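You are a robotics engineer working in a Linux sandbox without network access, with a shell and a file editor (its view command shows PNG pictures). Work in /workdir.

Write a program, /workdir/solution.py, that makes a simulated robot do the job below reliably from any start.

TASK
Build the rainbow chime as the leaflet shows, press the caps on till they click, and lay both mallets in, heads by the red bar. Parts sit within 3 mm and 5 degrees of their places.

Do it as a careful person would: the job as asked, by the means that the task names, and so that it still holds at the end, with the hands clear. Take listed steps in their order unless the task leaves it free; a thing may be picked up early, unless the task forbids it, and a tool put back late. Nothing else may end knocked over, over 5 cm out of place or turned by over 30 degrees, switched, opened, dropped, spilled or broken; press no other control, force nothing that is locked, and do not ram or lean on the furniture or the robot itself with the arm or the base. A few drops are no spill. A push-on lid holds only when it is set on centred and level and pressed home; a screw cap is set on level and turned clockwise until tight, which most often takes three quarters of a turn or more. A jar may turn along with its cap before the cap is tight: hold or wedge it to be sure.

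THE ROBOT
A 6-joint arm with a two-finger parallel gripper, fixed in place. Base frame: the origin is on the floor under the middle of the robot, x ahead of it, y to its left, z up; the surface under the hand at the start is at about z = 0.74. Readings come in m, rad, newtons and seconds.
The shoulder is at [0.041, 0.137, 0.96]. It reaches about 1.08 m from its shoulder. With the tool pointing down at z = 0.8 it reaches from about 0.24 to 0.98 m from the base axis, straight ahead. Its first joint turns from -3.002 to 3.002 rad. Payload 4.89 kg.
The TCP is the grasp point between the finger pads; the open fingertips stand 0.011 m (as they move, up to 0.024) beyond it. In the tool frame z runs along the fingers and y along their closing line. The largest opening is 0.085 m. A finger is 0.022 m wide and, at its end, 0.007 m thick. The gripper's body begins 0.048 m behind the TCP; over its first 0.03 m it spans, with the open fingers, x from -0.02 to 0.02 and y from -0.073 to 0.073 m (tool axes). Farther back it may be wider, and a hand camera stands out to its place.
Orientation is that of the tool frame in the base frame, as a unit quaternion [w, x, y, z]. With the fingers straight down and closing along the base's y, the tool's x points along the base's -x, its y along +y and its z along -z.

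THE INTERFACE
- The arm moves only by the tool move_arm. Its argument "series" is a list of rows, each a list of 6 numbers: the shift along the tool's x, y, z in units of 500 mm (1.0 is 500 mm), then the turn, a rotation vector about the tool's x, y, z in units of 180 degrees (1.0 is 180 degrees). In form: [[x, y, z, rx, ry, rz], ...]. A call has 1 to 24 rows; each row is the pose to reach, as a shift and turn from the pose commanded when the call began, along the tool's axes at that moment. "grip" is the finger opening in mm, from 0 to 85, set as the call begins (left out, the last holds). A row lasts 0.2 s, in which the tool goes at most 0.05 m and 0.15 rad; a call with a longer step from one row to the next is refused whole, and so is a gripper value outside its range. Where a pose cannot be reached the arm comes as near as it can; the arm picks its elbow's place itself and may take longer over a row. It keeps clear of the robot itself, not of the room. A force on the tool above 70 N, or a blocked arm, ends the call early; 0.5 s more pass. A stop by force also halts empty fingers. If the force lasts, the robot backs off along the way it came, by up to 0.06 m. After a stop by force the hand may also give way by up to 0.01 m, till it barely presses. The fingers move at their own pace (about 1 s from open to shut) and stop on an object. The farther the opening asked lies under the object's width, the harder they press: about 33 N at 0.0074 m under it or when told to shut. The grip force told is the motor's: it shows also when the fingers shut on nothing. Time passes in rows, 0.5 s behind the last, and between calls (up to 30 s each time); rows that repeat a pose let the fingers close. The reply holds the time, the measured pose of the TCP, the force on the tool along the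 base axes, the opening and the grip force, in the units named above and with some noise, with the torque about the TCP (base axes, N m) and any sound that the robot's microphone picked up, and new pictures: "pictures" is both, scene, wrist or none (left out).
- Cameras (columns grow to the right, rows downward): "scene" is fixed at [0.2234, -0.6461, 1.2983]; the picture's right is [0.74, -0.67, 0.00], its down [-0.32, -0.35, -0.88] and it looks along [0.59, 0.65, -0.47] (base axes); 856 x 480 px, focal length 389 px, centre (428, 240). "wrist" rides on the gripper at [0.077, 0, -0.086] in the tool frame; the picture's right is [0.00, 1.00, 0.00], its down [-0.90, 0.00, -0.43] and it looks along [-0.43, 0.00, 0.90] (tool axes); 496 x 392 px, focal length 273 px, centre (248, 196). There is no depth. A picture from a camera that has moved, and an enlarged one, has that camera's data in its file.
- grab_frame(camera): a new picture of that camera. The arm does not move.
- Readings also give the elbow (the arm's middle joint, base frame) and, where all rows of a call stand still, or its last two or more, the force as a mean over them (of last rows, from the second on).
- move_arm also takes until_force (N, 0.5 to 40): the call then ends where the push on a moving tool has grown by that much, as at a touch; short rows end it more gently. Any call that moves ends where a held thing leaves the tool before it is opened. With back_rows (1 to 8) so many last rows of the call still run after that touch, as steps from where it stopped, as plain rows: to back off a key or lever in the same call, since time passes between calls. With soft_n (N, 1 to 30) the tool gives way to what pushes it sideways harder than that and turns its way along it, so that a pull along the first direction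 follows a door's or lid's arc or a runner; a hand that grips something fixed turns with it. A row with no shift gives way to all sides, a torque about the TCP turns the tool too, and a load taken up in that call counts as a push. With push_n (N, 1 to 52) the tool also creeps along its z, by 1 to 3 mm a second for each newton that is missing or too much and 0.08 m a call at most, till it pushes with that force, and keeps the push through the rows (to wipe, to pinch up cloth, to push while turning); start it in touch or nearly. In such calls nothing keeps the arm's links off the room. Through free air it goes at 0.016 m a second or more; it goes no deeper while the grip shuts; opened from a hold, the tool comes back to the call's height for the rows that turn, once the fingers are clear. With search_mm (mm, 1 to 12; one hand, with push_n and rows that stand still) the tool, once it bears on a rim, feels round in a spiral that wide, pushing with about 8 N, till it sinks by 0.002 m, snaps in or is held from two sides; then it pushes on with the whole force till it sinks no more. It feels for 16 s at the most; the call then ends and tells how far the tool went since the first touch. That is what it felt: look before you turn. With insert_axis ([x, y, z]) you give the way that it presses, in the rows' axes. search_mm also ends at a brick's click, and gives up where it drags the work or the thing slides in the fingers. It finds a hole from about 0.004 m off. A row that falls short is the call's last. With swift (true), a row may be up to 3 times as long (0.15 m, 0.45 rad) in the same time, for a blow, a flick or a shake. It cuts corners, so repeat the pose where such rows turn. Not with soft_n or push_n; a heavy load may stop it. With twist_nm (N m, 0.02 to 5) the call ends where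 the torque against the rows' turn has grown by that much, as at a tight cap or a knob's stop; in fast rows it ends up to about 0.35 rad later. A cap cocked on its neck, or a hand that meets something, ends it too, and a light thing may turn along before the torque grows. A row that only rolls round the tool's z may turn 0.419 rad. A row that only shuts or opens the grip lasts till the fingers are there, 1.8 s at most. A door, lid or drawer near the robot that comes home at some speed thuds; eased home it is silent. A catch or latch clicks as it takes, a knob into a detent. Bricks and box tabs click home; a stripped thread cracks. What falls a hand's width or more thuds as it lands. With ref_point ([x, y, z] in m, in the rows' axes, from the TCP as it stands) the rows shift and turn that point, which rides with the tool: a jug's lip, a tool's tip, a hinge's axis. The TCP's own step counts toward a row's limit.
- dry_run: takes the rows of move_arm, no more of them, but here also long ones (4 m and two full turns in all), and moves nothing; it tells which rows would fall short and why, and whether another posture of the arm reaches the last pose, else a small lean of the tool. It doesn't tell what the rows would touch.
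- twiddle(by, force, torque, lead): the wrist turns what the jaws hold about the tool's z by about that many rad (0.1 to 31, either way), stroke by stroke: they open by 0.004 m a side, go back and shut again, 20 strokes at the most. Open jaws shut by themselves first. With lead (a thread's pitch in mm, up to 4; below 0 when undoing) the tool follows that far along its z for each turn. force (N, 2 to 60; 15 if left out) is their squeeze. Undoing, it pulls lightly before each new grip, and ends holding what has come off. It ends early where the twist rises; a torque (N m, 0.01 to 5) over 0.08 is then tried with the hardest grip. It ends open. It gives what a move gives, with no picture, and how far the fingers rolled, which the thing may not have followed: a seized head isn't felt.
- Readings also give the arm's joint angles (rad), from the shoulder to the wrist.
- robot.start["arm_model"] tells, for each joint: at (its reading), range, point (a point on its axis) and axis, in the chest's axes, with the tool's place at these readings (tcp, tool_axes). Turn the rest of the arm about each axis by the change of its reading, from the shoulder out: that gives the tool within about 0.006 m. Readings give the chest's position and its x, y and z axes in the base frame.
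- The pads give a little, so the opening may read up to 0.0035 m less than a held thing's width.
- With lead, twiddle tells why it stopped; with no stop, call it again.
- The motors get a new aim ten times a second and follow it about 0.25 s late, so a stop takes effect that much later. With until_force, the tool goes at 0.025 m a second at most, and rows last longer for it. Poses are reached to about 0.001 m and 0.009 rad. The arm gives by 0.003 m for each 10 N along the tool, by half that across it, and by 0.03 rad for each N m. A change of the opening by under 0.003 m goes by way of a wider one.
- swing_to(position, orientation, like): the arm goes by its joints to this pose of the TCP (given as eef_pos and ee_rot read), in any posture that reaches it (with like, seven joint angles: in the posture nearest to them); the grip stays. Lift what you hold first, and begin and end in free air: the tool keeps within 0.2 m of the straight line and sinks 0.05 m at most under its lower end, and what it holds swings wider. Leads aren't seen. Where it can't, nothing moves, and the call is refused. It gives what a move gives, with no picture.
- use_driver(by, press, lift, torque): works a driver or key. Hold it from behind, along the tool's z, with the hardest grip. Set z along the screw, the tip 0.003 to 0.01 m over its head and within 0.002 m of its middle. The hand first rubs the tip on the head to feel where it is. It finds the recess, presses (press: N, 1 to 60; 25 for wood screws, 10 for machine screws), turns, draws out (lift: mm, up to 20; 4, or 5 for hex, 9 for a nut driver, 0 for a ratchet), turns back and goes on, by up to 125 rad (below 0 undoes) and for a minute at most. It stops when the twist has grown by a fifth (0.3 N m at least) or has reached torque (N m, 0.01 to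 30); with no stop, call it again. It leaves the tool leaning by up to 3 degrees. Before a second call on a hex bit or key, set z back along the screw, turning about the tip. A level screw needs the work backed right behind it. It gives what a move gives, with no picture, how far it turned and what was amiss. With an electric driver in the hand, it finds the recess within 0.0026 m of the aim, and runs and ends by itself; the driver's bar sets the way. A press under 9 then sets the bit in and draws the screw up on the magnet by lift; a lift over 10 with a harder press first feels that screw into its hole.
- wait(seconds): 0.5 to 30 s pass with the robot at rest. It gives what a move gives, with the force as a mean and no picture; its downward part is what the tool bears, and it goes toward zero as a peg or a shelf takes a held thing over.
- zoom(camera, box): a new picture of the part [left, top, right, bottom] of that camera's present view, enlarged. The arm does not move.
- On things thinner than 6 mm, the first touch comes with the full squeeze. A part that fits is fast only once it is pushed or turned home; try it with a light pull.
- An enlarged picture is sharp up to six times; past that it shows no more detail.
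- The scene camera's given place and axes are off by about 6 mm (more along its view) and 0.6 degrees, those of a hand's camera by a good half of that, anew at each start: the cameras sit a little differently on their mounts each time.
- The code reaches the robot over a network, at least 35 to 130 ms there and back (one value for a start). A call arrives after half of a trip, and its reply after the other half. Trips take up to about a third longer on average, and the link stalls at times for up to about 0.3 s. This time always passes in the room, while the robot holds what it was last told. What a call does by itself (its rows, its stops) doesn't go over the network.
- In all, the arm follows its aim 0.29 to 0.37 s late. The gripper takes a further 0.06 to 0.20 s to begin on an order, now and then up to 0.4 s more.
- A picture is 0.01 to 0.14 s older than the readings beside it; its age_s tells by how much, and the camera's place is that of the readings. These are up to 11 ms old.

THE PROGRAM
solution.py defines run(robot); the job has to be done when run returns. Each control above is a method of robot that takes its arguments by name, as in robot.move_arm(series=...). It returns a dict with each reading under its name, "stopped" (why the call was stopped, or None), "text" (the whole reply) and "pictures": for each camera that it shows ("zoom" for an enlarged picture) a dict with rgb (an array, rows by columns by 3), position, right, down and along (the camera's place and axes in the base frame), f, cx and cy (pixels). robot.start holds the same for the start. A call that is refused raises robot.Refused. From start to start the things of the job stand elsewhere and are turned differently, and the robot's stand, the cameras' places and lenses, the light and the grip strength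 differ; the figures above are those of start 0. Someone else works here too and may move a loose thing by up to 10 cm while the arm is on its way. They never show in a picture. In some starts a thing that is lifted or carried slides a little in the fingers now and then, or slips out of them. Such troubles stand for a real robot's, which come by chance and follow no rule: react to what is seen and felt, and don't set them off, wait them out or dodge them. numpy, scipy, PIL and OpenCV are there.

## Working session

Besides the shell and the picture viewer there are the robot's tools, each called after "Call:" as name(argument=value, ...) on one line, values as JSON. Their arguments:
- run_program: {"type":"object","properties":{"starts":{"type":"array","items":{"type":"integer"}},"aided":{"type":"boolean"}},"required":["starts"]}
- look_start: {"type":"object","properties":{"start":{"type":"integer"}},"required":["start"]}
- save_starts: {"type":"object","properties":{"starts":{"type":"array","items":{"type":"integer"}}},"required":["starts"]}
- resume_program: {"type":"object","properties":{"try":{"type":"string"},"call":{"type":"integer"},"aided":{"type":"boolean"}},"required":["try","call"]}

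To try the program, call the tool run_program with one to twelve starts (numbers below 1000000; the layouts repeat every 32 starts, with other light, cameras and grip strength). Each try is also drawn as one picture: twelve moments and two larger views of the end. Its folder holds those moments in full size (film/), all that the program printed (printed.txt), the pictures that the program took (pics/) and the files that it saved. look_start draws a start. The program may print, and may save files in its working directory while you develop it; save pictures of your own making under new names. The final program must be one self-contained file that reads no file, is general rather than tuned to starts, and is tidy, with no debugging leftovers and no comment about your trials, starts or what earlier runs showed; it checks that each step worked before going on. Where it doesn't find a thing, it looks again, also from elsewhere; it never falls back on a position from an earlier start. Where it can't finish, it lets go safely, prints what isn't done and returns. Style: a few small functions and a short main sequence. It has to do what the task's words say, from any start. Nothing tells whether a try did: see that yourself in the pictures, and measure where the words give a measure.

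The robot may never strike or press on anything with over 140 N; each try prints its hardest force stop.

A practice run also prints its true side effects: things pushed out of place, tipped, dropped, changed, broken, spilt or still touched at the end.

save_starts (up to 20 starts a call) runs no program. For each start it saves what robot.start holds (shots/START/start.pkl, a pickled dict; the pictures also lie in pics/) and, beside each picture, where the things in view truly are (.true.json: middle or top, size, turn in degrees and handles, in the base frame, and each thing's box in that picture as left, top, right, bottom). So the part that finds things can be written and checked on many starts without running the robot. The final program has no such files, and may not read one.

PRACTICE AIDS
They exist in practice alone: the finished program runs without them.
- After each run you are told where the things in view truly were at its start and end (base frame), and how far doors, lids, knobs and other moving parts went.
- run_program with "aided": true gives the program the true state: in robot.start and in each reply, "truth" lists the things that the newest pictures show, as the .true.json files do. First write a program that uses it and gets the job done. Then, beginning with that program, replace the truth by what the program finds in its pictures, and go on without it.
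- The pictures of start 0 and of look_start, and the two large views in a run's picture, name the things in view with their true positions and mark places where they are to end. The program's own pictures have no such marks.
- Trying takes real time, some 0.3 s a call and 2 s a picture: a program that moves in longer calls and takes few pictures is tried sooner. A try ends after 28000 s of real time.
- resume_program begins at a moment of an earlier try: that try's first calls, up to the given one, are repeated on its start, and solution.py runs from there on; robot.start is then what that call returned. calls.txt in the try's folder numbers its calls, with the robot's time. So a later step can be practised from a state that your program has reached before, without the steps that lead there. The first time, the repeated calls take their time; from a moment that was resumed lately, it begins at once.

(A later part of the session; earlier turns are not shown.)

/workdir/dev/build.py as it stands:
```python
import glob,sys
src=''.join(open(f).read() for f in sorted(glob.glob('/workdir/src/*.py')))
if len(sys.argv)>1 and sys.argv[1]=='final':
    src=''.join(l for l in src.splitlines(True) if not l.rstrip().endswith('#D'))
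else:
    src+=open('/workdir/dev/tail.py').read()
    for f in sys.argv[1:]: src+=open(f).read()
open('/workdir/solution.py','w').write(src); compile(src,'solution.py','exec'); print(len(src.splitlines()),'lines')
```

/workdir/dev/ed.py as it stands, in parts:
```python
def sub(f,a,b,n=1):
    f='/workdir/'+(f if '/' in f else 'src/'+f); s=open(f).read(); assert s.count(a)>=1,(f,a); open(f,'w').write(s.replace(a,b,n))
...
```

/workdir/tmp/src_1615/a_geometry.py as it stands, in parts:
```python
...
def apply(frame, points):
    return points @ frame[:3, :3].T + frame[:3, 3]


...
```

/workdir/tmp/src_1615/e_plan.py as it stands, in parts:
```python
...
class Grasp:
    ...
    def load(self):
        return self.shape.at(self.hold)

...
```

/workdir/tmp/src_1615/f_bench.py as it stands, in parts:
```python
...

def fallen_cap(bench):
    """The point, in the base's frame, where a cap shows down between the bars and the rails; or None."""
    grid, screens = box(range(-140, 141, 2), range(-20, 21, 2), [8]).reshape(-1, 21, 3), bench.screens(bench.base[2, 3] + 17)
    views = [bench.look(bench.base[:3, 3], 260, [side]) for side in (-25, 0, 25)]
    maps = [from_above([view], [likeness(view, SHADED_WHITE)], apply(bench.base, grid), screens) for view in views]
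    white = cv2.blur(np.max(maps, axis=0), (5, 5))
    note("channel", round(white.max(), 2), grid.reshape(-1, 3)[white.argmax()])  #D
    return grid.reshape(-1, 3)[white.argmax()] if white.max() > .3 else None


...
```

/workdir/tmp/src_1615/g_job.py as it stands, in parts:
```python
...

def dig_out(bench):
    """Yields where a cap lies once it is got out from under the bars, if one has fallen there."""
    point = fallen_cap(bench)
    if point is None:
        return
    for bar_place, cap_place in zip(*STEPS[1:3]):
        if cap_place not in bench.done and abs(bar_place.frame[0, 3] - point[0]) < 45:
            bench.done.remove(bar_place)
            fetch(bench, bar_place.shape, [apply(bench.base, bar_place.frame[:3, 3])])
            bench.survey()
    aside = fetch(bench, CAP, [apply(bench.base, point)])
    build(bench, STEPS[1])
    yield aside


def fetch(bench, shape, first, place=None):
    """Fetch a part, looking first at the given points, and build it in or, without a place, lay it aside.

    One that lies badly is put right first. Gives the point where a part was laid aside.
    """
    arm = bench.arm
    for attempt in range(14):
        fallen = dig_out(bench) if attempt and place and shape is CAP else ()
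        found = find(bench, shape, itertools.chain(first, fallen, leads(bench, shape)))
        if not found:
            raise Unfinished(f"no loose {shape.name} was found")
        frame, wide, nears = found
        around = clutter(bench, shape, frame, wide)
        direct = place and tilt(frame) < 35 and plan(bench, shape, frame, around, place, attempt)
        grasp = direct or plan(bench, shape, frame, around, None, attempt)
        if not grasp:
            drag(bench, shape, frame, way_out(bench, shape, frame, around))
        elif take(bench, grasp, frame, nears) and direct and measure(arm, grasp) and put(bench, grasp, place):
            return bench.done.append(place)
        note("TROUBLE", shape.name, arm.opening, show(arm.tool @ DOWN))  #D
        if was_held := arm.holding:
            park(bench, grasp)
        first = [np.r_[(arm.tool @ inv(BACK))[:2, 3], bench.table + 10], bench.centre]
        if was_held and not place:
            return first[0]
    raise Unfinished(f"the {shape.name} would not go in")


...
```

View /workdir/tmp/m.png

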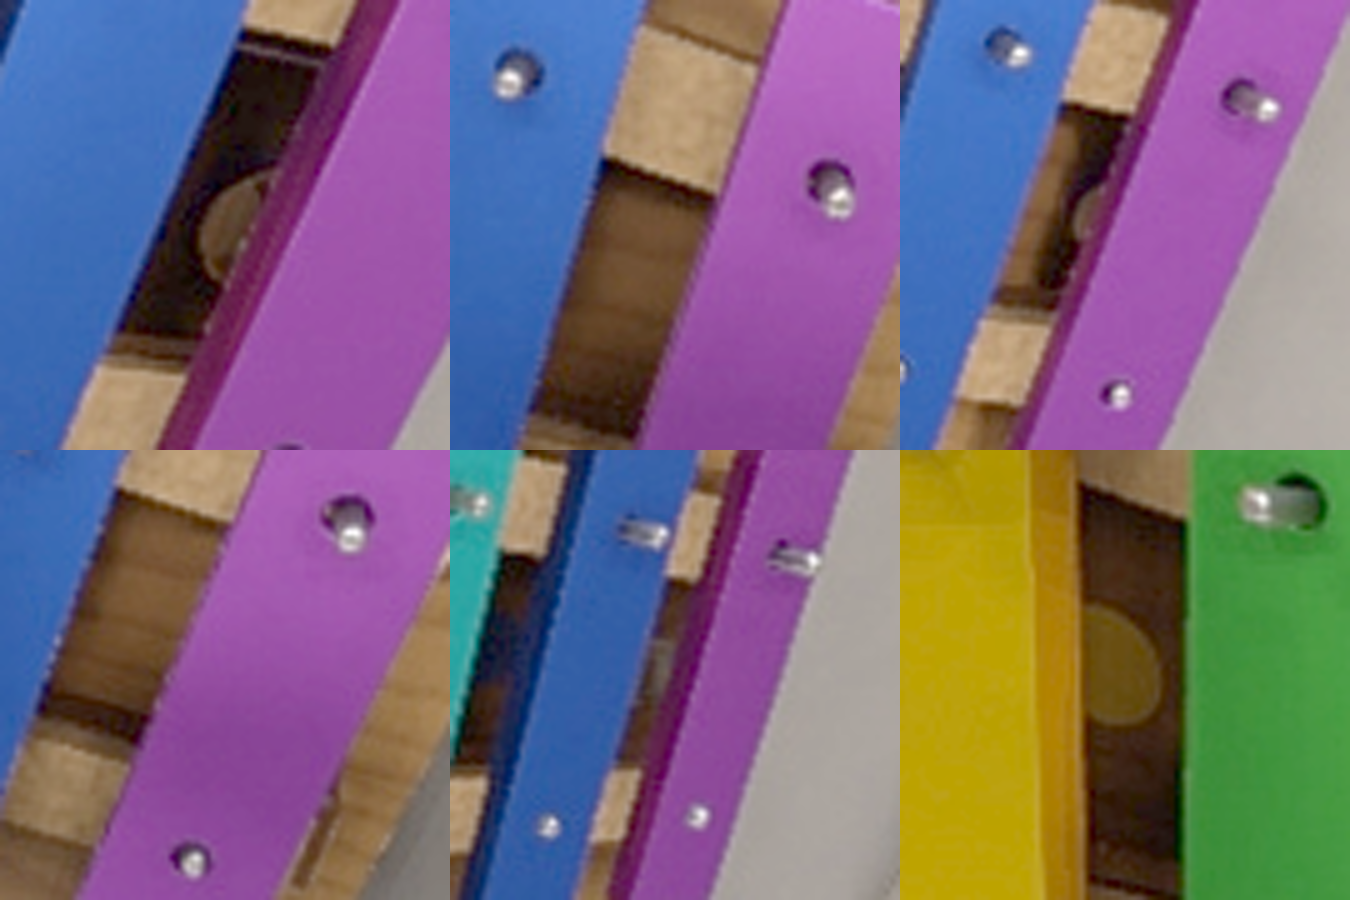

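```bash
cd /workdir/dev; python - <<'E'
from ed import *
sub('f_bench.py','''def fallen_cap(bench):
    """The point, in the base's frame, where a cap shows down between the bars and the rails; or None."""''','''def fallen_cap(bench, lost):
    """The point between the rails, in the base's frame, where a cap shows or over which one was lost; or None."""''')
sub('f_bench.py','''    return grid.reshape(-1, 3)[white.argmax()] if white.max() > .3 else None
''','''    if white.max() > .3:
        return grid.reshape(-1, 3)[white.argmax()]
    along, across, _ = apply(inv(bench.base), lost)
    return np.array([along, 0, 8]) if abs(along) < 150 and abs(across) < 45 else None
''')
sub('g_job.py','''def dig_out(bench):''','''def dig_out(bench, lost):''')
sub('g_job.py','''    point = fallen_cap(bench)
''','''    point = fallen_cap(bench, lost)
''')
sub('g_job.py','dig_out(bench) if attempt','dig_out(bench, first[0]) if attempt')
E
cat hook_gap.py; python build.py hook_gap.py
```

```text
# ---- development only: let caps fall into the gaps between bars, to practise getting them out
GAPS = None
_put = put
def put(bench, grasp, place):
    global GAPS
    arm = bench.arm
    if GAPS is None:
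        GAPS = {'R': np.random.default_rng(int(abs(bench.base[:3, 3].sum()) * 1000)), 'left': [STEPS[2][0], STEPS[2][3]]}
    if place not in GAPS['left']:
        return _put(bench, grasp, place)
    GAPS['left'].remove(place)
    R, k = GAPS['R'], STEPS[2].index(place)
    x = 42 * (R.integers(k, 6) - 3) + 21 + R.uniform(-2, 2)
    found = seat(bench, grasp, place, bench.obstacles(), -1)
    tool = bench.base @ pose((x, R.uniform(-12, 12), 52)) @ found[1] @ inv(grasp.hold)
    bench.travel(tool); arm.move(tool); arm.grip(40); arm.move(raised(tool, 20))
    note('DROP', place.shape.name, 'over', apply(inv(bench.base), arm.tool[:3, 3]).round())
    return False
del STEPS[3:]
1336 lines
```

Call:
run_program(starts=[43], aided=true)

```text
start 43: the program ran to its end; ended at 1501 s after 1095 calls; force stops 0; side effects: none; picture: runs/019_start43/film.png
truly, at the start (base frame, m): chime base middle [0.839, 0.114, 0.769], turned 89.0 degrees; cork strip middle [0.812, -0.117, 0.754], turned 0.0 degrees; cork strip middle [0.812, -0.164, 0.754], turned 0.0 degrees; red chime bar middle [0.853, 0.417, 0.754], turned -99.0 degrees; orange chime bar middle [0.705, 0.44, 0.754], turned -99.0 degrees; yellow chime bar middle [0.952, 0.403, 0.754], turned -99.0 degrees; green chime bar middle [0.754, 0.432, 0.754], turned -99.0 degrees; teal chime bar middle [0.655, 0.447, 0.754], turned -99.0 degrees; blue chime bar middle [0.902, 0.41, 0.754], turned -99.0 degrees; purple chime bar middle [0.804, 0.425, 0.754], turned -99.0 degrees; mallet cradle middle [0.667, -0.052, 0.754], turned 88.0 degrees; mallet cradle middle [0.719, -0.297, 0.754], turned 134.0 degrees; chime mallet middle [0.642, 0.126, 0.764], turned -90.0 degrees; chime mallet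 middle [0.679, 0.126, 0.764], turned -90.0 degrees; pin cap middle [0.881, -0.25, 0.747], turned 173.0 degrees; pin cap middle [0.972, -0.321, 0.747], turned -111.0 degrees
truly, at the end (base frame, m): chime base middle [0.838, 0.114, 0.769], turned 89.0 degrees; cork strip middle [0.764, 0.116, 0.776], turned 86.0 degrees; cork strip middle [0.832, 0.114, 0.776], turned -89.0 degrees; red chime bar middle [0.794, -0.011, 0.784], turned 179.0 degrees; orange chime bar middle [0.795, 0.031, 0.784], turned 179.0 degrees; yellow chime bar middle [0.797, 0.073, 0.784], turned 178.0 degrees; green chime bar middle [0.798, 0.114, 0.784], turned 178.0 degrees; teal chime bar middle [0.8, 0.157, 0.784], turned -1.0 degrees; blue chime bar middle [0.799, 0.199, 0.784], turned 179.0 degrees; purple chime bar middle [0.801, 0.24, 0.784], turned 179.0 degrees; mallet cradle middle [0.667, -0.052, 0.754], turned 88.0 degrees; mallet cradle middle [0.719, -0.297, 0.754], turned 134.0 degrees; chime mallet middle [0.642, 0.126, 0.764], turned -90.0 degrees; chime mallet middle [0.679, 0.126, 0.764], turned -90.0 degrees; pin cap middle [0.767, 0.158, 0.797], turned -157.0 degrees; pin cap middle [0.773, 0.241, 0.797], turned -63.0 degrees
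troubles 8 calls 1096
```

```bash
cd /workdir; cat runs/019_start43/printed.txt; python dev/odd.py 019 140 | head -50; grep -c "pressed.*snap" runs/019_start43/notes.txt
```

```text
troubles 8 calls 1096
== 019_start43
cap    531.9 c372 p125 DROP cap over [21. -5. 90.]
cap    531.9 c372 p125 TROUBLE cap 40.0 [804.2 136.2 847.8 -0.2 0.1 -16.3]
cap    540.3 c382 p131 inspect cap [660.3 178. 766.9 163.8 61. -18.3] 0.37
cap    576.5 c410 p149 inspect cap [ 661.7 58.8 765.3 -110.7 72.5 71.3] 0.39
green  599.4 c428 p160 plan green bar False [798.7 115.9 801.7 -0.1 0. -1.5] [0. 1. 0.] 0.0 0.1
green  616.9 c440 p161 TROUBLE green bar 25.1 [798.5 115.4 816.4 -0.8 0.1 -1.3]
green  616.9 c440 p161 park [680.9 339.7 768.9 0. 6. 40. ] part [678.9 338. 749.7 0. 5.8 40. ] 6
teal   658.3 c471 p174 plan teal bar False [800.4 156.9 801.2 -0.2 0. -1.3] [0. 1. 0.] 0.0 0.1
teal   676.4 c484 p175 TROUBLE teal bar 24.8 [801.3 156.3 822.8 -0.6 -0. -1.1]
teal   676.4 c484 p175 park [ 676.2 -238. 765.9 0. 6. 180. ] part [ 678.9 -238. 749.4 0. 5.8 180. ] 6
cap    724.0 c516 p188 plan cap False [804.9 136. 782.8 0. 0. 1.8] [0. 1. 0.] 0.0 0.0
cap    738.2 c526 p189 TROUBLE cap 14.6 [804.1 134.4 802.5 0.5 -0.1 1.1]
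cap    738.2 c526 p189 park [806.8 338.9 764.8 0. -0. 100. ] part [806.9 338. 747.3 0. -0.5 100. ] 0
cap    1005.9 c723 p252 DROP cap over [107. 1. 91.]
cap    1005.9 c723 p252 TROUBLE cap 40.099999999999994 [800.4 221.9 848.6 -0. 0.1 -1.5]
cap    1050.4 c761 p276 inspect cap [ 659.7 61.2 769.3 -162.7 64.7 -71.3] 0.37
blue   1073.7 c779 p287 plan blue bar False [800.8 200. 802.2 -0.4 0. -1.6] [0. 1. 0.] 0.0 0.1
blue   1091.2 c791 p288 TROUBLE blue bar 24.5 [801. 199.9 817.7 2.1 0. -1.3]
blue   1091.2 c791 p288 park [ 646.4 -141.2 765.3 -0. -6. -80. ] part [ 646.5 -142. 749.8 0. -6. -80. ] 6
purple 1130.5 c821 p301 plan purple bar False [801.4 241.1 803.4 1.1 0. -1.8] [0. 1. 0.] 0.0 0.1
purple 1147.0 c833 p302 TROUBLE purple bar 25.0 [800.2 242.7 825. -1.1 -0.2 -1.6]
purple 1147.0 c833 p302 park [678.9 340.2 767.1 0. 6. 80. ] part [678.5 338. 749.5 -0. 6.5 80. ] 7
cap    1190.6 c864 p315 plan cap False [800.4 220.5 783. -0. -0. 13.4] [-0.26 0.97 0. ] 0.0 0.0
cap    1206.0 c875 p316 TROUBLE cap 15.100000000000001 [800.5 222.2 802.5 0.4 0.1 13.1]
cap    1206.0 c875 p316 park [ 646.3 -302. 764.7 0. -0. 0. ] part [ 646.5 -302. 747.5 0.1 -0.4 -15. ] 0
cap    1501.0 c1095 p392 end cpu 101 low inspects 9
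7
```

View /workdir/runs/019_start43/film.png

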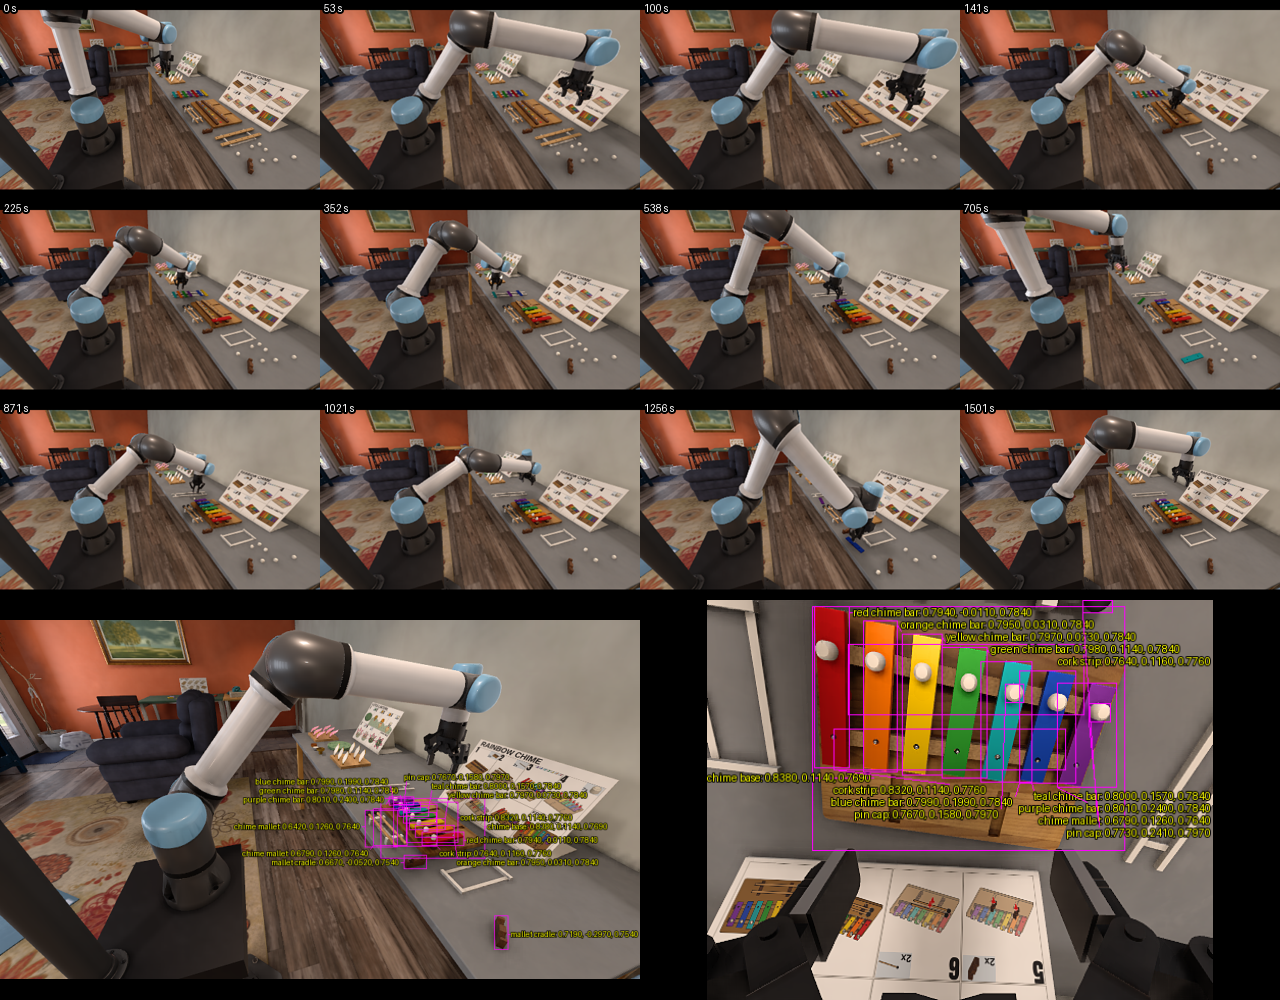

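```bash
cd /workdir/dev; python build.py; cp -r ../src ../tmp/src_1645
```

```text
1315 lines
```

Call:
run_program(starts=[65,68,71,74])

```text
start 65: the program ran to its end; ended at 1008 s after 763 calls; force stops 0; side effects: none; picture: runs/020_start65/film.png
truly, at the start (base frame, m): chime base middle [0.766, 0.028, 0.769], turned -86.0 degrees; cork strip middle [0.723, -0.177, 0.754], turned 1.0 degrees; cork strip middle [0.724, -0.224, 0.754], turned 1.0 degrees; red chime bar middle [0.764, 0.315, 0.754], turned -104.0 degrees; orange chime bar middle [0.619, 0.351, 0.754], turned -104.0 degrees; yellow chime bar middle [0.861, 0.291, 0.754], turned -104.0 degrees; green chime bar middle [0.667, 0.339, 0.754], turned -104.0 degrees; teal chime bar middle [0.57, 0.363, 0.754], turned -104.0 degrees; blue chime bar middle [0.813, 0.303, 0.754], turned -104.0 degrees; purple chime bar middle [0.716, 0.327, 0.754], turned -104.0 degrees; mallet cradle middle [0.859, -0.352, 0.754], turned 50.0 degrees; mallet cradle middle [0.746, -0.461, 0.754], turned 47.0 degrees; chime mallet middle [0.564, -0.003, 0.764], turned -86.0 degrees; chime mallet middle [0.601, 0.0, 0.764], turned -86.0 degrees; pin cap middle [0.86, -0.288, 0.747], turned 79.0 degrees; pin cap middle [0.854, -0.416, 0.747], turned -147.0 degrees
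truly, at the end (base frame, m): chime base middle [0.766, 0.028, 0.769], turned -86.0 degrees; cork strip middle [0.84, 0.033, 0.776], turned -89.0 degrees; cork strip middle [0.772, 0.029, 0.776], turned -84.0 degrees; red chime bar middle [0.798, 0.156, 0.784], turned -177.0 degrees; orange chime bar middle [0.801, 0.114, 0.784], turned -177.0 degrees; yellow chime bar middle [0.804, 0.073, 0.784], turned -176.0 degrees; green chime bar middle [0.806, 0.031, 0.784], turned -177.0 degrees; teal chime bar middle [0.809, -0.011, 0.784], turned -176.0 degrees; blue chime bar middle [0.811, -0.052, 0.784], turned -176.0 degrees; purple chime bar middle [0.814, -0.095, 0.784], turned -176.0 degrees; mallet cradle middle [0.696, -0.042, 0.764], turned 94.0 degrees; mallet cradle middle [0.688, 0.089, 0.764], turned 94.0 degrees; chime mallet middle [0.709, 0.032, 0.774], turned -87.0 degrees; chime mallet middle [0.675, 0.029, 0.774], turned -86.0 degrees; pin cap middle [0.84, -0.009, 0.797], turned 44.0 degrees; pin cap middle [0.841, -0.051, 0.797], turned -122.0 degrees
troubles 5 calls 764

start 68: the program ran to its end; ended at 977 s after 713 calls; force stops 0; side effects: none; picture: runs/020_start68/film.png
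truly, at the start (base frame, m): chime base middle [0.721, 0.092, 0.769], turned -80.0 degrees; cork strip middle [0.676, -0.125, 0.754], turned 6.0 degrees; cork strip middle [0.68, -0.172, 0.754], turned 6.0 degrees; red chime bar middle [0.719, 0.399, 0.754], turned -90.0 degrees; orange chime bar middle [0.569, 0.399, 0.754], turned -90.0 degrees; yellow chime bar middle [0.819, 0.399, 0.754], turned -90.0 degrees; green chime bar middle [0.619, 0.399, 0.754], turned -90.0 degrees; teal chime bar middle [0.519, 0.399, 0.754], turned -90.0 degrees; blue chime bar middle [0.769, 0.399, 0.754], turned -90.0 degrees; purple chime bar middle [0.669, 0.399, 0.754], turned -90.0 degrees; mallet cradle middle [0.601, -0.357, 0.754], turned 55.0 degrees; mallet cradle middle [0.506, -0.271, 0.754], turned -160.0 degrees; chime mallet middle [0.484, 0.127, 0.764], turned -88.0 degrees; chime mallet middle [0.521, 0.128, 0.764], turned -88.0 degrees; pin cap middle [0.883, -0.146, 0.747], turned -56.0 degrees; pin cap middle [0.959, -0.299, 0.747], turned 148.0 degrees
truly, at the end (base frame, m): chime base middle [0.721, 0.092, 0.769], turned -80.0 degrees; cork strip middle [0.794, 0.105, 0.776], turned -83.0 degrees; cork strip middle [0.728, 0.093, 0.776], turned -78.0 degrees; red chime bar middle [0.739, 0.223, 0.784], turned -170.0 degrees; orange chime bar middle [0.746, 0.182, 0.784], turned -171.0 degrees; yellow chime bar middle [0.753, 0.14, 0.784], turned -170.0 degrees; green chime bar middle [0.76, 0.099, 0.784], turned -170.0 degrees; teal chime bar middle [0.768, 0.058, 0.784], turned -171.0 degrees; blue chime bar middle [0.774, 0.016, 0.784], turned -170.0 degrees; purple chime bar middle [0.782, -0.026, 0.784], turned -170.0 degrees; mallet cradle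 middle [0.659, 0.015, 0.764], turned 100.0 degrees; mallet cradle middle [0.638, 0.143, 0.764], turned -80.0 degrees; chime mallet middle [0.665, 0.089, 0.774], turned -80.0 degrees; chime mallet middle [0.63, 0.083, 0.774], turned -80.0 degrees; pin cap middle [0.804, 0.021, 0.797], turned -47.0 degrees; pin cap middle [0.81, -0.021, 0.797], turned 162.0 degrees
troubles 0 calls 714

start 71: the program ran to its end; ended at 665 s after 483 calls; force stops 0; side effects: none; picture: runs/020_start71/film.png
truly, at the start (base frame, m): chime base middle [0.78, 0.098, 0.769], turned -101.0 degrees; cork strip middle [0.712, -0.117, 0.754], turned 0.0 degrees; cork strip middle [0.712, -0.164, 0.754], turned 0.0 degrees; red chime bar middle [0.768, 0.409, 0.754], turned -97.0 degrees; orange chime bar middle [0.62, 0.427, 0.754], turned -97.0 degrees; yellow chime bar middle [0.868, 0.397, 0.754], turned -97.0 degrees; green chime bar middle [0.669, 0.421, 0.754], turned -97.0 degrees; teal chime bar middle [0.57, 0.433, 0.754], turned -97.0 degrees; blue chime bar middle [0.818, 0.403, 0.754], turned -97.0 degrees; purple chime bar middle [0.719, 0.415, 0.754], turned -97.0 degrees; mallet cradle middle [0.571, -0.249, 0.754], turned -93.0 degrees; mallet cradle middle [0.679, -0.287, 0.754], turned -105.0 degrees; chime mallet middle [0.549, 0.061, 0.764], turned -93.0 degrees; chime mallet middle [0.586, 0.059, 0.764], turned -93.0 degrees; pin cap middle [0.86, -0.226, 0.747], turned -129.0 degrees; pin cap middle [0.952, -0.286, 0.747], turned -32.0 degrees
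truly, at the end (base frame, m): chime base middle [0.78, 0.098, 0.769], turned -101.0 degrees; cork strip middle [0.853, 0.083, 0.776], turned 76.0 degrees; cork strip middle [0.787, 0.097, 0.776], turned 81.0 degrees; red chime bar middle [0.843, 0.214, 0.784], turned 169.0 degrees; orange chime bar middle [0.836, 0.172, 0.784], turned 169.0 degrees; yellow chime bar middle [0.828, 0.131, 0.784], turned 169.0 degrees; green chime bar middle [0.819, 0.091, 0.784], turned 169.0 degrees; teal chime bar middle [0.811, 0.048, 0.784], turned 169.0 degrees; blue chime bar middle [0.748, 0.393, 0.754], turned -92.0 degrees; purple chime bar middle [0.721, 0.415, 0.754], turned -96.0 degrees; mallet cradle middle [0.571, -0.249, 0.754], turned -93.0 degrees; mallet cradle middle [0.679, -0.287, 0.754], turned -105.0 degrees; chime mallet middle [0.549, 0.061, 0.764], turned -93.0 degrees; chime mallet middle [0.586, 0.059, 0.764], turned -93.0 degrees; bar rest middle [0.719, 0.415, 0.745], turned -7.0 degrees; mallet rest middle [0.567, 0.052, 0.754], turned -93.0 degrees
Stopped: the blue bar would not go in. Not built in: blue bar, purple bar, cap, cap, cap, cap, cap, cap, cap, cradle, cradle, mallet, mallet.
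troubles 14 calls 484

start 74: the program ran to its end; ended at 1006 s after 720 calls; force stops 0; side effects: none; picture: runs/020_start74/film.png
truly, at the start (base frame, m): chime base middle [0.778, -0.014, 0.769], turned -93.0 degrees; cork strip middle [0.697, -0.213, 0.754], turned 2.0 degrees; cork strip middle [0.699, -0.26, 0.754], turned 2.0 degrees; red chime bar middle [0.781, 0.267, 0.754], turned -98.0 degrees; orange chime bar middle [0.632, 0.288, 0.754], turned -98.0 degrees; yellow chime bar middle [0.88, 0.253, 0.754], turned -98.0 degrees; green chime bar middle [0.682, 0.281, 0.754], turned -98.0 degrees; teal chime bar middle [0.583, 0.295, 0.754], turned -98.0 degrees; blue chime bar middle [0.83, 0.26, 0.754], turned -98.0 degrees; purple chime bar middle [0.731, 0.274, 0.754], turned -98.0 degrees; mallet cradle middle [0.667, -0.379, 0.754], turned 176.0 degrees; mallet cradle middle [0.856, -0.409, 0.754], turned -116.0 degrees; chime mallet middle [0.545, 0.094, 0.764], turned -98.0 degrees; chime mallet middle [0.581, 0.088, 0.764], turned -98.0 degrees; pin cap middle [0.879, -0.321, 0.747], turned 63.0 degrees; pin cap middle [0.793, -0.393, 0.747], turned -120.0 degrees
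truly, at the end (base frame, m): chime base middle [0.777, -0.015, 0.769], turned -93.0 degrees; cork strip middle [0.851, -0.018, 0.776], turned -96.0 degrees; cork strip middle [0.785, -0.015, 0.776], turned -91.0 degrees; red chime bar middle [0.825, 0.109, 0.784], turned 177.0 degrees; orange chime bar middle [0.822, 0.067, 0.784], turned 177.0 degrees; yellow chime bar middle [0.819, 0.025, 0.784], turned 177.0 degrees; green chime bar middle [0.817, -0.017, 0.784], turned 177.0 degrees; teal chime bar middle [0.816, -0.059, 0.784], turned 176.0 degrees; blue chime bar middle [0.813, -0.1, 0.784], turned 177.0 degrees; purple chime bar middle [0.811, -0.143, 0.784], turned 177.0 degrees; mallet cradle middle [0.707, 0.054, 0.764], turned -93.0 degrees; mallet cradle middle [0.7, -0.076, 0.764], turned -93.0 degrees; chime mallet middle [0.72, -0.005, 0.774], turned -93.0 degrees; chime mallet middle [0.685, -0.002, 0.774], turned -93.0 degrees; pin cap middle [0.838, -0.144, 0.797], turned 68.0 degrees; pin cap middle [0.851, -0.019, 0.797], turned -96.0 degrees
troubles 1 calls 721
```

```bash
cd /workdir; python dev/odd.py 020 150 | cut -c1-170 | head -70; awk '/spot blue/{n++} n>=1' runs/020_start71/notes.txt | cut -c1-200 | head -24
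```

```text
== 020_start65
cork   64.0 c49 p23 TROUBLE cork strip 1.3 [ 688. -178.9 806.2 -0.1 0.5 0.7]
cork   64.9 c50 p23 STOP stopped in row 2: the held thing left the tool; the commanded pose is now the measured one
yellow 272.8 c206 p73 STOP stopped in row 11: the held thing left the tool; the commanded pose is now the measured one
yellow 272.8 c206 p73 TROUBLE yellow bar 0.0 [804.6 80.9 840.4 0.2 -0.4 6.7]
yellow 286.0 c220 p82 plan yellow bar True
yellow 286.0 c220 p82 plan yellow bar False
yellow 306.6 c226 p82 TROUBLE yellow bar 0.0 [915.1 223.6 799.6 -0.2 -0.2 0.3]
purple 488.1 c358 p123 overview [ 0.15 -1.19 -0.02 0. -0. -0.07] 0.84
cap    522.1 c392 p144 pregrasp [-0.4 -1.39 0. ] 0.08 [ 0. -0.01 -0.01 0.01 0.01 -0.57] 0.49
cap    522.1 c392 p144 TROUBLE cap 26.3 [ 525.5 -394. 800.5 -0.4 -0.1 -31.7]
cap    676.0 c510 p182 STOP stopped in row 8: the held thing left the tool; the commanded pose is now the measured one
cap    676.0 c510 p182 TROUBLE cap 0.0 [838.9 -13.6 844.2 0.6 -0.3 -11.6]
cap    789.4 c600 p211 overview [ 0.58 -1.06 -0.01 0. -0. -0.03] 0.84
cradle 895.3 c675 p243 felt [-0.3 0.57 -0.11] [ 0.6 -0.4 1.5]
cradle 900.8 c680 p244 overview [-0.22 -1.33 0.03 -0. -0. -0.21] 0.85
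mallet 984.9 c744 p269 hold [12.47 0.03 -2.14] [ 0.06 -0.27 0.36] [0.87, 0.86] 0.87 9.9
mallet 1008.3 c763 p274 end cpu 69 low inspects 1
== 020_start68
mallet 976.6 c713 p239 end cpu 53 low inspects 0
== 020_start71
blue   390.6 c282 p93 TROUBLE blue bar 85.5 [804.6 8. 828.7 -3.9 -0. -10.7]
blue   414.8 c301 p102 blocked on the way down [ 0.03 -0.33 -8.4 ]
blue   415.9 c302 p102 TROUBLE blue bar 36.3 [748.9 388. 805.2 1.6 -6.1 88. ]
blue   432.3 c315 p107 blocked on the way down [ 0.07 -1.12 -10.57]
blue   433.5 c316 p107 TROUBLE blue bar 35.5 [745. 396.4 805.3 -3.2 6.1 87.6]
blue   451.8 c329 p112 blocked on the way down [-0.26 0.97 -8.65]
blue   452.9 c330 p112 TROUBLE blue bar 35.5 [747.1 393.9 805.8 0.1 0.2 -91.9]
blue   472.5 c343 p117 blocked on the way down [ -0.41 0.69 -11.87]
blue   473.7 c344 p117 TROUBLE blue bar 35.5 [743.6 382. 807.2 4.7 12.3 -91. ]
blue   490.3 c356 p122 blocked on the way down [ 0.21 -1.25 -9.73]
blue   491.4 c357 p122 TROUBLE blue bar 35.9 [747.7 399.4 806.8 -0.3 12.3 88. ]
blue   507.8 c369 p127 blocked on the way down [-0.46 0.23 -8.65]
blue   509.0 c370 p127 TROUBLE blue bar 36.1 [746.4 393.7 807.8 0.8 0.5 -91.9]
blue   530.0 c386 p132 blocked on the way down [ 1.11 -0.46 -9.74]
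blue   531.1 c387 p132 TROUBLE blue bar 35.6 [746.7 387.7 807.5 -0.5 -5.9 88.1]
blue   551.2 c402 p137 blocked on the way down [ 0.41 1.51 -8.08]
blue   552.3 c403 p137 TROUBLE blue bar 36.4 [748.2 393.3 807.1 0.4 0.1 -91.9]
blue   572.8 c417 p142 blocked on the way down [ 0.31 -0.18 -9.11]
blue   573.9 c418 p142 TROUBLE blue bar 35.7 [747.1 396.9 807.2 0.8 -6.3 -91.9]
blue   581.5 c425 p146 plan blue bar True [748.3 394.1 773.2 -0.1 -12. -92. ] [-0. -1. -0.] 8.4 16.9
blue   595.9 c433 p147 blocked on the way down [ 0.91 0.62 -9.7 ]
blue   597.0 c434 p147 TROUBLE blue bar 36.3 [749.1 401.7 807.3 0.7 -12. -92.1]
blue   619.8 c450 p152 blocked on the way down [ 0.07 1.03 -7.48]
blue   620.9 c451 p152 TROUBLE blue bar 35.7 [750.8 392.6 806.1 -2.7 0.4 -92.1]
blue   641.0 c465 p157 blocked on the way down [ -0.14 1. -10.82]
blue   642.1 c466 p157 TROUBLE blue bar 36.2 [745.1 386.8 808.4 4.5 6.7 -91.3]
blue   660.8 c480 p162 blocked on the way down [ 0.2 -1.81 -10.95]
blue   661.9 c481 p162 TROUBLE blue bar 35.4 [744.5 399.6 807.6 -4.4 6.3 87.6]
blue   665.0 c483 p162 end cpu 43 low inspects 0
== 020_start74
cap    697.3 c500 p164 pregrasp [0.21 1.22 0.01] 0.09 [-0. 0. -0. -0.02 0.01 -3.23] 0.55
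cap    697.3 c500 p164 TROUBLE cap 26.8 [ 892.8 -203.5 799.4 0.2 -0.1 -18.4]
cradle 842.9 c609 p205 felt [-0.35 -0.8 -0.47] [ 0.3 -0.5 1.4]
cradle 883.1 c635 p213 felt [-0.09 -0.71 0.03] [0. 1.5 0.7]
mallet 1006.2 c720 p244 end cpu 46 low inspects 0
 364.4 c262 p86 spot blue bar [(0.95, 820.0, 404.0, 753.0), (0.23, 844.0, 456.0, 753.0), (0.22, 832.0, 344.0, 753.0), (0.21, 860.0, 442.0, 753.0), (0.2, 790.0, 448.0, 753.0), (0.19, 850.0, 358.0, 753.
 368.2 c264 p87 spot blue bar [(1.02, 820.0, 404.0, 753.0), (0.88, 818.0, 404.0, 761.0), (0.8, 822.0, 406.0, 743.0), (0.77, 814.0, 400.0, 775.0), (0.64, 810.0, 392.0, 791.0), (0.24, 832.0, 346.0, 753.
 370.2 c267 p89 spot blue bar [(1.01, 820.0, 404.0, 753.0), (0.89, 816.0, 404.0, 761.0), (0.81, 822.0, 402.0, 743.0), (0.74, 812.0, 406.0, 775.0), (0.59, 806.0, 404.0, 791.0), (0.24, 832.0, 346.0, 753
 370.2 c268 p90 inspect blue bar [818.4 403.  752.9  -0.    0.1  83.1] 0.83
 370.2 c268 p90 plan blue bar True [817.  403.1 773.1  -4.    0.   83.1] [0. 1. 0.] 1.1 2.6
 375.3 c271 p91 pregrasp [0.08 0.25 0.47] 0.81 [0.05 0.17 0.39 0.38 0.01 0.  ] 0.83
 382.6 c276 p91 gripped 25.2 20.4 [ 0.1   0.89 -0.36] [-0.3 -0.2 -0.7]
 384.3 c278 p92 hold [ 0.14 -0.05  0.14] [-0.05 -0.04 -0.14] [0.83, 0.83] 0.83 25.2
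 389.2 c281 p93 base check [ 0.02 -0.08  0.02 -0.    0.   -0.02] 0.82
 390.6 c282 p93 TROUBLE blue bar 85.5 [804.6   8.  828.7  -3.9  -0.  -10.7]
 392.0 c284 p94 spot blue bar []
 394.2 c286 p95 spot blue bar []
 396.6 c288 p96 spot blue bar []
 398.8 c290 p97 spot blue bar []
 398.8 c290 p97 spot blue bar [(0.95, 820.0, 404.0, 753.0), (0.23, 844.0, 456.0, 753.0), (0.22, 832.0, 344.0, 753.0), (0.21, 860.0, 442.0, 753.0), (0.2, 790.0, 448.0, 753.0), (0.19, 850.0, 358.0, 753.
 403.0 c292 p98 spot blue bar [(0.69, 748.0, 394.0, 753.0), (0.57, 748.0, 396.0, 743.0), (0.54, 748.0, 392.0, 761.0), (0.48, 750.0, 388.0, 775.0), (0.39, 752.0, 382.0, 791.0), (0.19, 788.0, 430.0, 753
 404.9 c295 p100 spot blue bar [(0.85, 748.0, 392.0, 753.0), (0.7, 746.0, 394.0, 761.0), (0.57, 750.0, 390.0, 743.0), (0.51, 744.0, 396.0, 775.0), (0.26, 736.0, 410.0, 791.0), (0.2, 754.0, 406.0, 791.
 404.9 c296 p101 inspect blue bar [747.7 392.6 754.    1.1  -0.1  88. ] 0.8
 404.9 c296 p101 plan blue bar True [748.1 391.8 772.8   1.1  -6.   87.9] [0. 1. 0.] 1.1 8.8
 411.0 c299 p102 pregrasp [-0.48 -0.16  0.01] 0.79 [-0.14 -0.06 -0.22  0.49  0.06  0.04] 0.82
 414.8 c301 p102 blocked on the way down [ 0.03 -0.33 -8.4 ]
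 415.9 c302 p102 TROUBLE blue bar 36.3 [748.9 388.  805.2   1.6  -6.1  88. ]
 419.8 c305 p103 spot blue bar [(0.88, 748.0, 394.0, 753.0), (0.76, 746.0, 392.0, 761.0), (0.71, 750.0, 394.0, 743.0), (0.69, 744.0, 388.0, 775.0), (0.59, 740.0, 380.0, 791.0), (0.21, 766.0, 336.0, 75
 421.8 c308 p105 spot blue bar [(0.86, 748.0, 392.0, 753.0), (0.75, 746.0, 394.0, 761.0), (0.66, 752.0, 392.0, 743.0), (0.65, 742.0, 392.0, 775.0), (0.53, 736.0, 392.0, 791.0), (0.21, 732.0, 446.0, 75
```

```bash
cd /workdir/runs/020_start71; python - <<'E'
import pickle,cv2,numpy as np
LOG,F=pickle.load(open('log.pkl','rb'))
for i in range(272,284):
    d=LOG[i]; a=d['args']
    print(i,d['call'],{k:(len(v) if k=='series' else v) for k,v in a.items()},d.get('clock'),d.get('eef_pos'),d.get('width'),d.get('grip_force'),d.get('ft_force'),d.get('stopped'),d.get('heard'))
print([ (round(d['width']*1000,1),d['grip_force']) for d in LOG if 'grip_force' in d and d['grip_force']>0][:200])
P=[p for d in LOG for c,p in d['pictures'].items()]
ims=[cv2.imdecode(P[i]['rgb'],1)[...,::-1] for i in (92,93,98,99,101,102)]
ims=[cv2.resize(i,(620,490)) for i in ims]
cv2.imwrite('/workdir/tmp/m.png',np.vstack([np.hstack(ims[:3]),np.hstack(ims[3:])]))
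E
```

```text
272 move_arm {'series': 2} 376.5 [0.8136, 0.4029, 0.809] 0.0355 0.1 [-0.6, -0.1, -0.8] None None
273 move_arm {'series': 2} 377.6 [0.8148, 0.4039, 0.8091] 0.0355 0.1 [0.7, -0.3, -0.2] None None
274 move_arm {'series': 9, 'until_force': 10} 380.2 [0.8166, 0.4032, 0.7746] 0.0355 0.0 [0.5, -0.4, -0.3] None None
275 move_arm {'series': 2} 381.3 [0.8165, 0.4031, 0.7736] 0.0355 0.1 [-1.6, -0.1, 0.0] None None
276 move_arm {'series': 1, 'grip': 0.0} 382.6 [0.8161, 0.4032, 0.7738] 0.0252 20.4 [-0.3, -0.2, -0.7] None None
277 move_arm {'series': 5, 'until_force': 8} 384.3 [0.8172, 0.4039, 0.795] 0.0252 21.0 [-0.2, 0.3, -0.5] None None
278 zoom {'camera': 'wrist', 'box': [89, 112, 396, 355]} None None None None None None None
279 move_arm {'series': 3} 385.7 [0.817, 0.403, 0.8436] 0.0199 1.5 [-0.2, 0.0, 0.4] None None
280 move_arm {'series': 14, 'grip': 85.0} 389.2 [0.8044, 0.008, 0.8409] 0.0855 0.0 [-0.5, -0.2, -0.4] None None
281 grab_frame {'camera': 'wrist'} None None None None None None None
282 move_arm {'series': 3, 'until_force': 8} 390.6 [0.8046, 0.008, 0.8287] 0.0855 0.1 [0.1, -0.8, -0.3] None None
283 move_arm {'series': 3, 'grip': 85.0} 392.0 [0.8284, 0.0058, 0.876] 0.0855 0.1 [-0.9, 0.4, 0.3] None None
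[(84.8, 0.1), (84.8, 0.1), (84.8, 0.1), (84.8, 0.1), (84.8, 0.1), (84.8, 0.1), (84.8, 0.1), (84.8, 0.1), (84.8, 0.1), (84.8, 0.1), (84.8, 0.1), (84.8, 0.1), (26.8, 0.2), (26.8, 0.1), (26.8, 0.1), (26.8, 0.1), (16.0, 21.5), (16.0, 20.6), (16.0, 20.8), (16.0, 20.3), (16.0, 20.4), (16.0, 20.4), (16.0, 21.1), (16.0, 21.2), (16.0, 21.1), (16.0, 20.5), (16.0, 20.6), (16.0, 21.2), (23.7, 0.2), (23.7, 0.2), (27.4, 0.1), (27.4, 0.1), (16.0, 20.3), (16.0, 21.1), (16.0, 20.5), (16.0, 20.6), (16.0, 20.9), (16.0, 21.0), (16.0, 20.7), (16.0, 20.8), (16.0, 20.6), (16.0, 20.7), (16.0, 20.7), (16.0, 20.9), (23.7, 0.1), (23.7, 0.2), (85.2, 0.1), (85.2, 0.1), (85.2, 0.1), (85.2, 0.1), (85.2, 0.1), (35.5, 0.2), (35.5, 0.1), (35.5, 0.1), (35.5, 0.1), (35.5, 0.1), (35.5, 0.1), (35.5, 0.1), (25.3, 20.9), (25.3, 21.0), (25.3, 20.6), (25.3, 20.6), (25.3, 21.0), (25.3, 20.8), (25.3, 21.4), (25.3, 20.2), (25.3, 20.9), (85.1, 0.1), (85.1, 0.1), (35.5, 0.1), (25.0, 20.6), (25.0, 20.9), (25.0, 20.7), (25.0, 21.5), (25.0, 20.7), (25.0, 20.6), (25.0, 20.5), (25.0, 20.6), (25.0, 20.7), (25.0, 20.6), (25.0, 20.6), (32.3, 0.1), (36.5, 0.1), (36.5, 0.1), (36.5, 0.1), (36.5, 0.1), (36.5, 0.1), (36.5, 0.1), (25.2, 20.8), (25.2, 20.7), (25.2, 21.3), (25.2, 20.5), (25.2, 20.6), (25.2, 20.6), (25.2, 20.7), (25.2, 20.6), (25.2, 21.1), (31.4, 0.1), (85.4, 0.2), (85.4, 0.2), (36.1, 0.1), (36.1, 0.1), (36.1, 0.2), (36.1, 0.1), (36.1, 0.1), (24.8, 20.6), (24.8, 21.0), (24.8, 20.6), (24.8, 20.7), (24.8, 20.9), (24.8, 20.7), (24.8, 20.6), (24.8, 20.9), (24.8, 20.9), (24.8, 20.6), (32.3, 0.1), (36.0, 0.1), (36.0, 0.1), (24.7, 20.0), (24.7, 20.5), (24.7, 20.7), (24.7, 20.7), (24.7, 20.4), (24.7, 20.5), (24.7, 21.0), (24.7, 21.0), (24.7, 20.6), (32.5, 0.1), (35.5, 0.2), (35.5, 0.1), (35.5, 0.1), (35.5, 0.1), (35.5, 0.1),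 (25.2, 20.4), (25.2, 21.0), (19.9, 1.5), (85.5, 0.1), (85.5, 0.1), (85.5, 0.2), (85.5, 0.1), (36.5, 0.1), (36.5, 0.1), (37.1, 0.8), (36.3, 0.1), (85.0, 0.1), (85.0, 0.1), (35.7, 0.1), (35.7, 0.1), (36.0, 0.5), (35.5, 0.1), (35.5, 0.1), (84.7, 0.1), (35.5, 0.1), (35.5, 0.2), (35.5, 0.1), (35.5, 0.1), (35.5, 0.1), (35.5, 0.1), (35.5, 0.5), (35.5, 0.1), (85.5, 0.1), (35.5, 0.1), (36.1, 0.4), (35.9, 0.1), (35.9, 0.2), (36.1, 0.1), (36.1, 0.3), (36.1, 0.2), (85.3, 0.1), (35.7, 0.1), (35.7, 0.1), (35.7, 0.1), (35.7, 0.1), (35.7, 0.1), (35.9, 0.5), (35.6, 0.1), (85.2, 0.1), (36.4, 0.1), (36.4, 0.1), (36.4, 0.1), (36.4, 0.1), (36.4, 0.7), (36.4, 0.1), (36.4, 0.1), (85.0, 0.1), (35.5, 0.1), (35.5, 0.1), (36.2, 0.5), (36.4, 0.1), (35.9, 0.1), (35.9, 0.1), (36.3, 0.1), (36.3, 0.1), (36.3, 0.3), (36.3, 0.1), (36.3, 0.1), (85.2, 0.1), (35.7, 0.2), (35.7, 0.1), (35.7, 0.1)]
```

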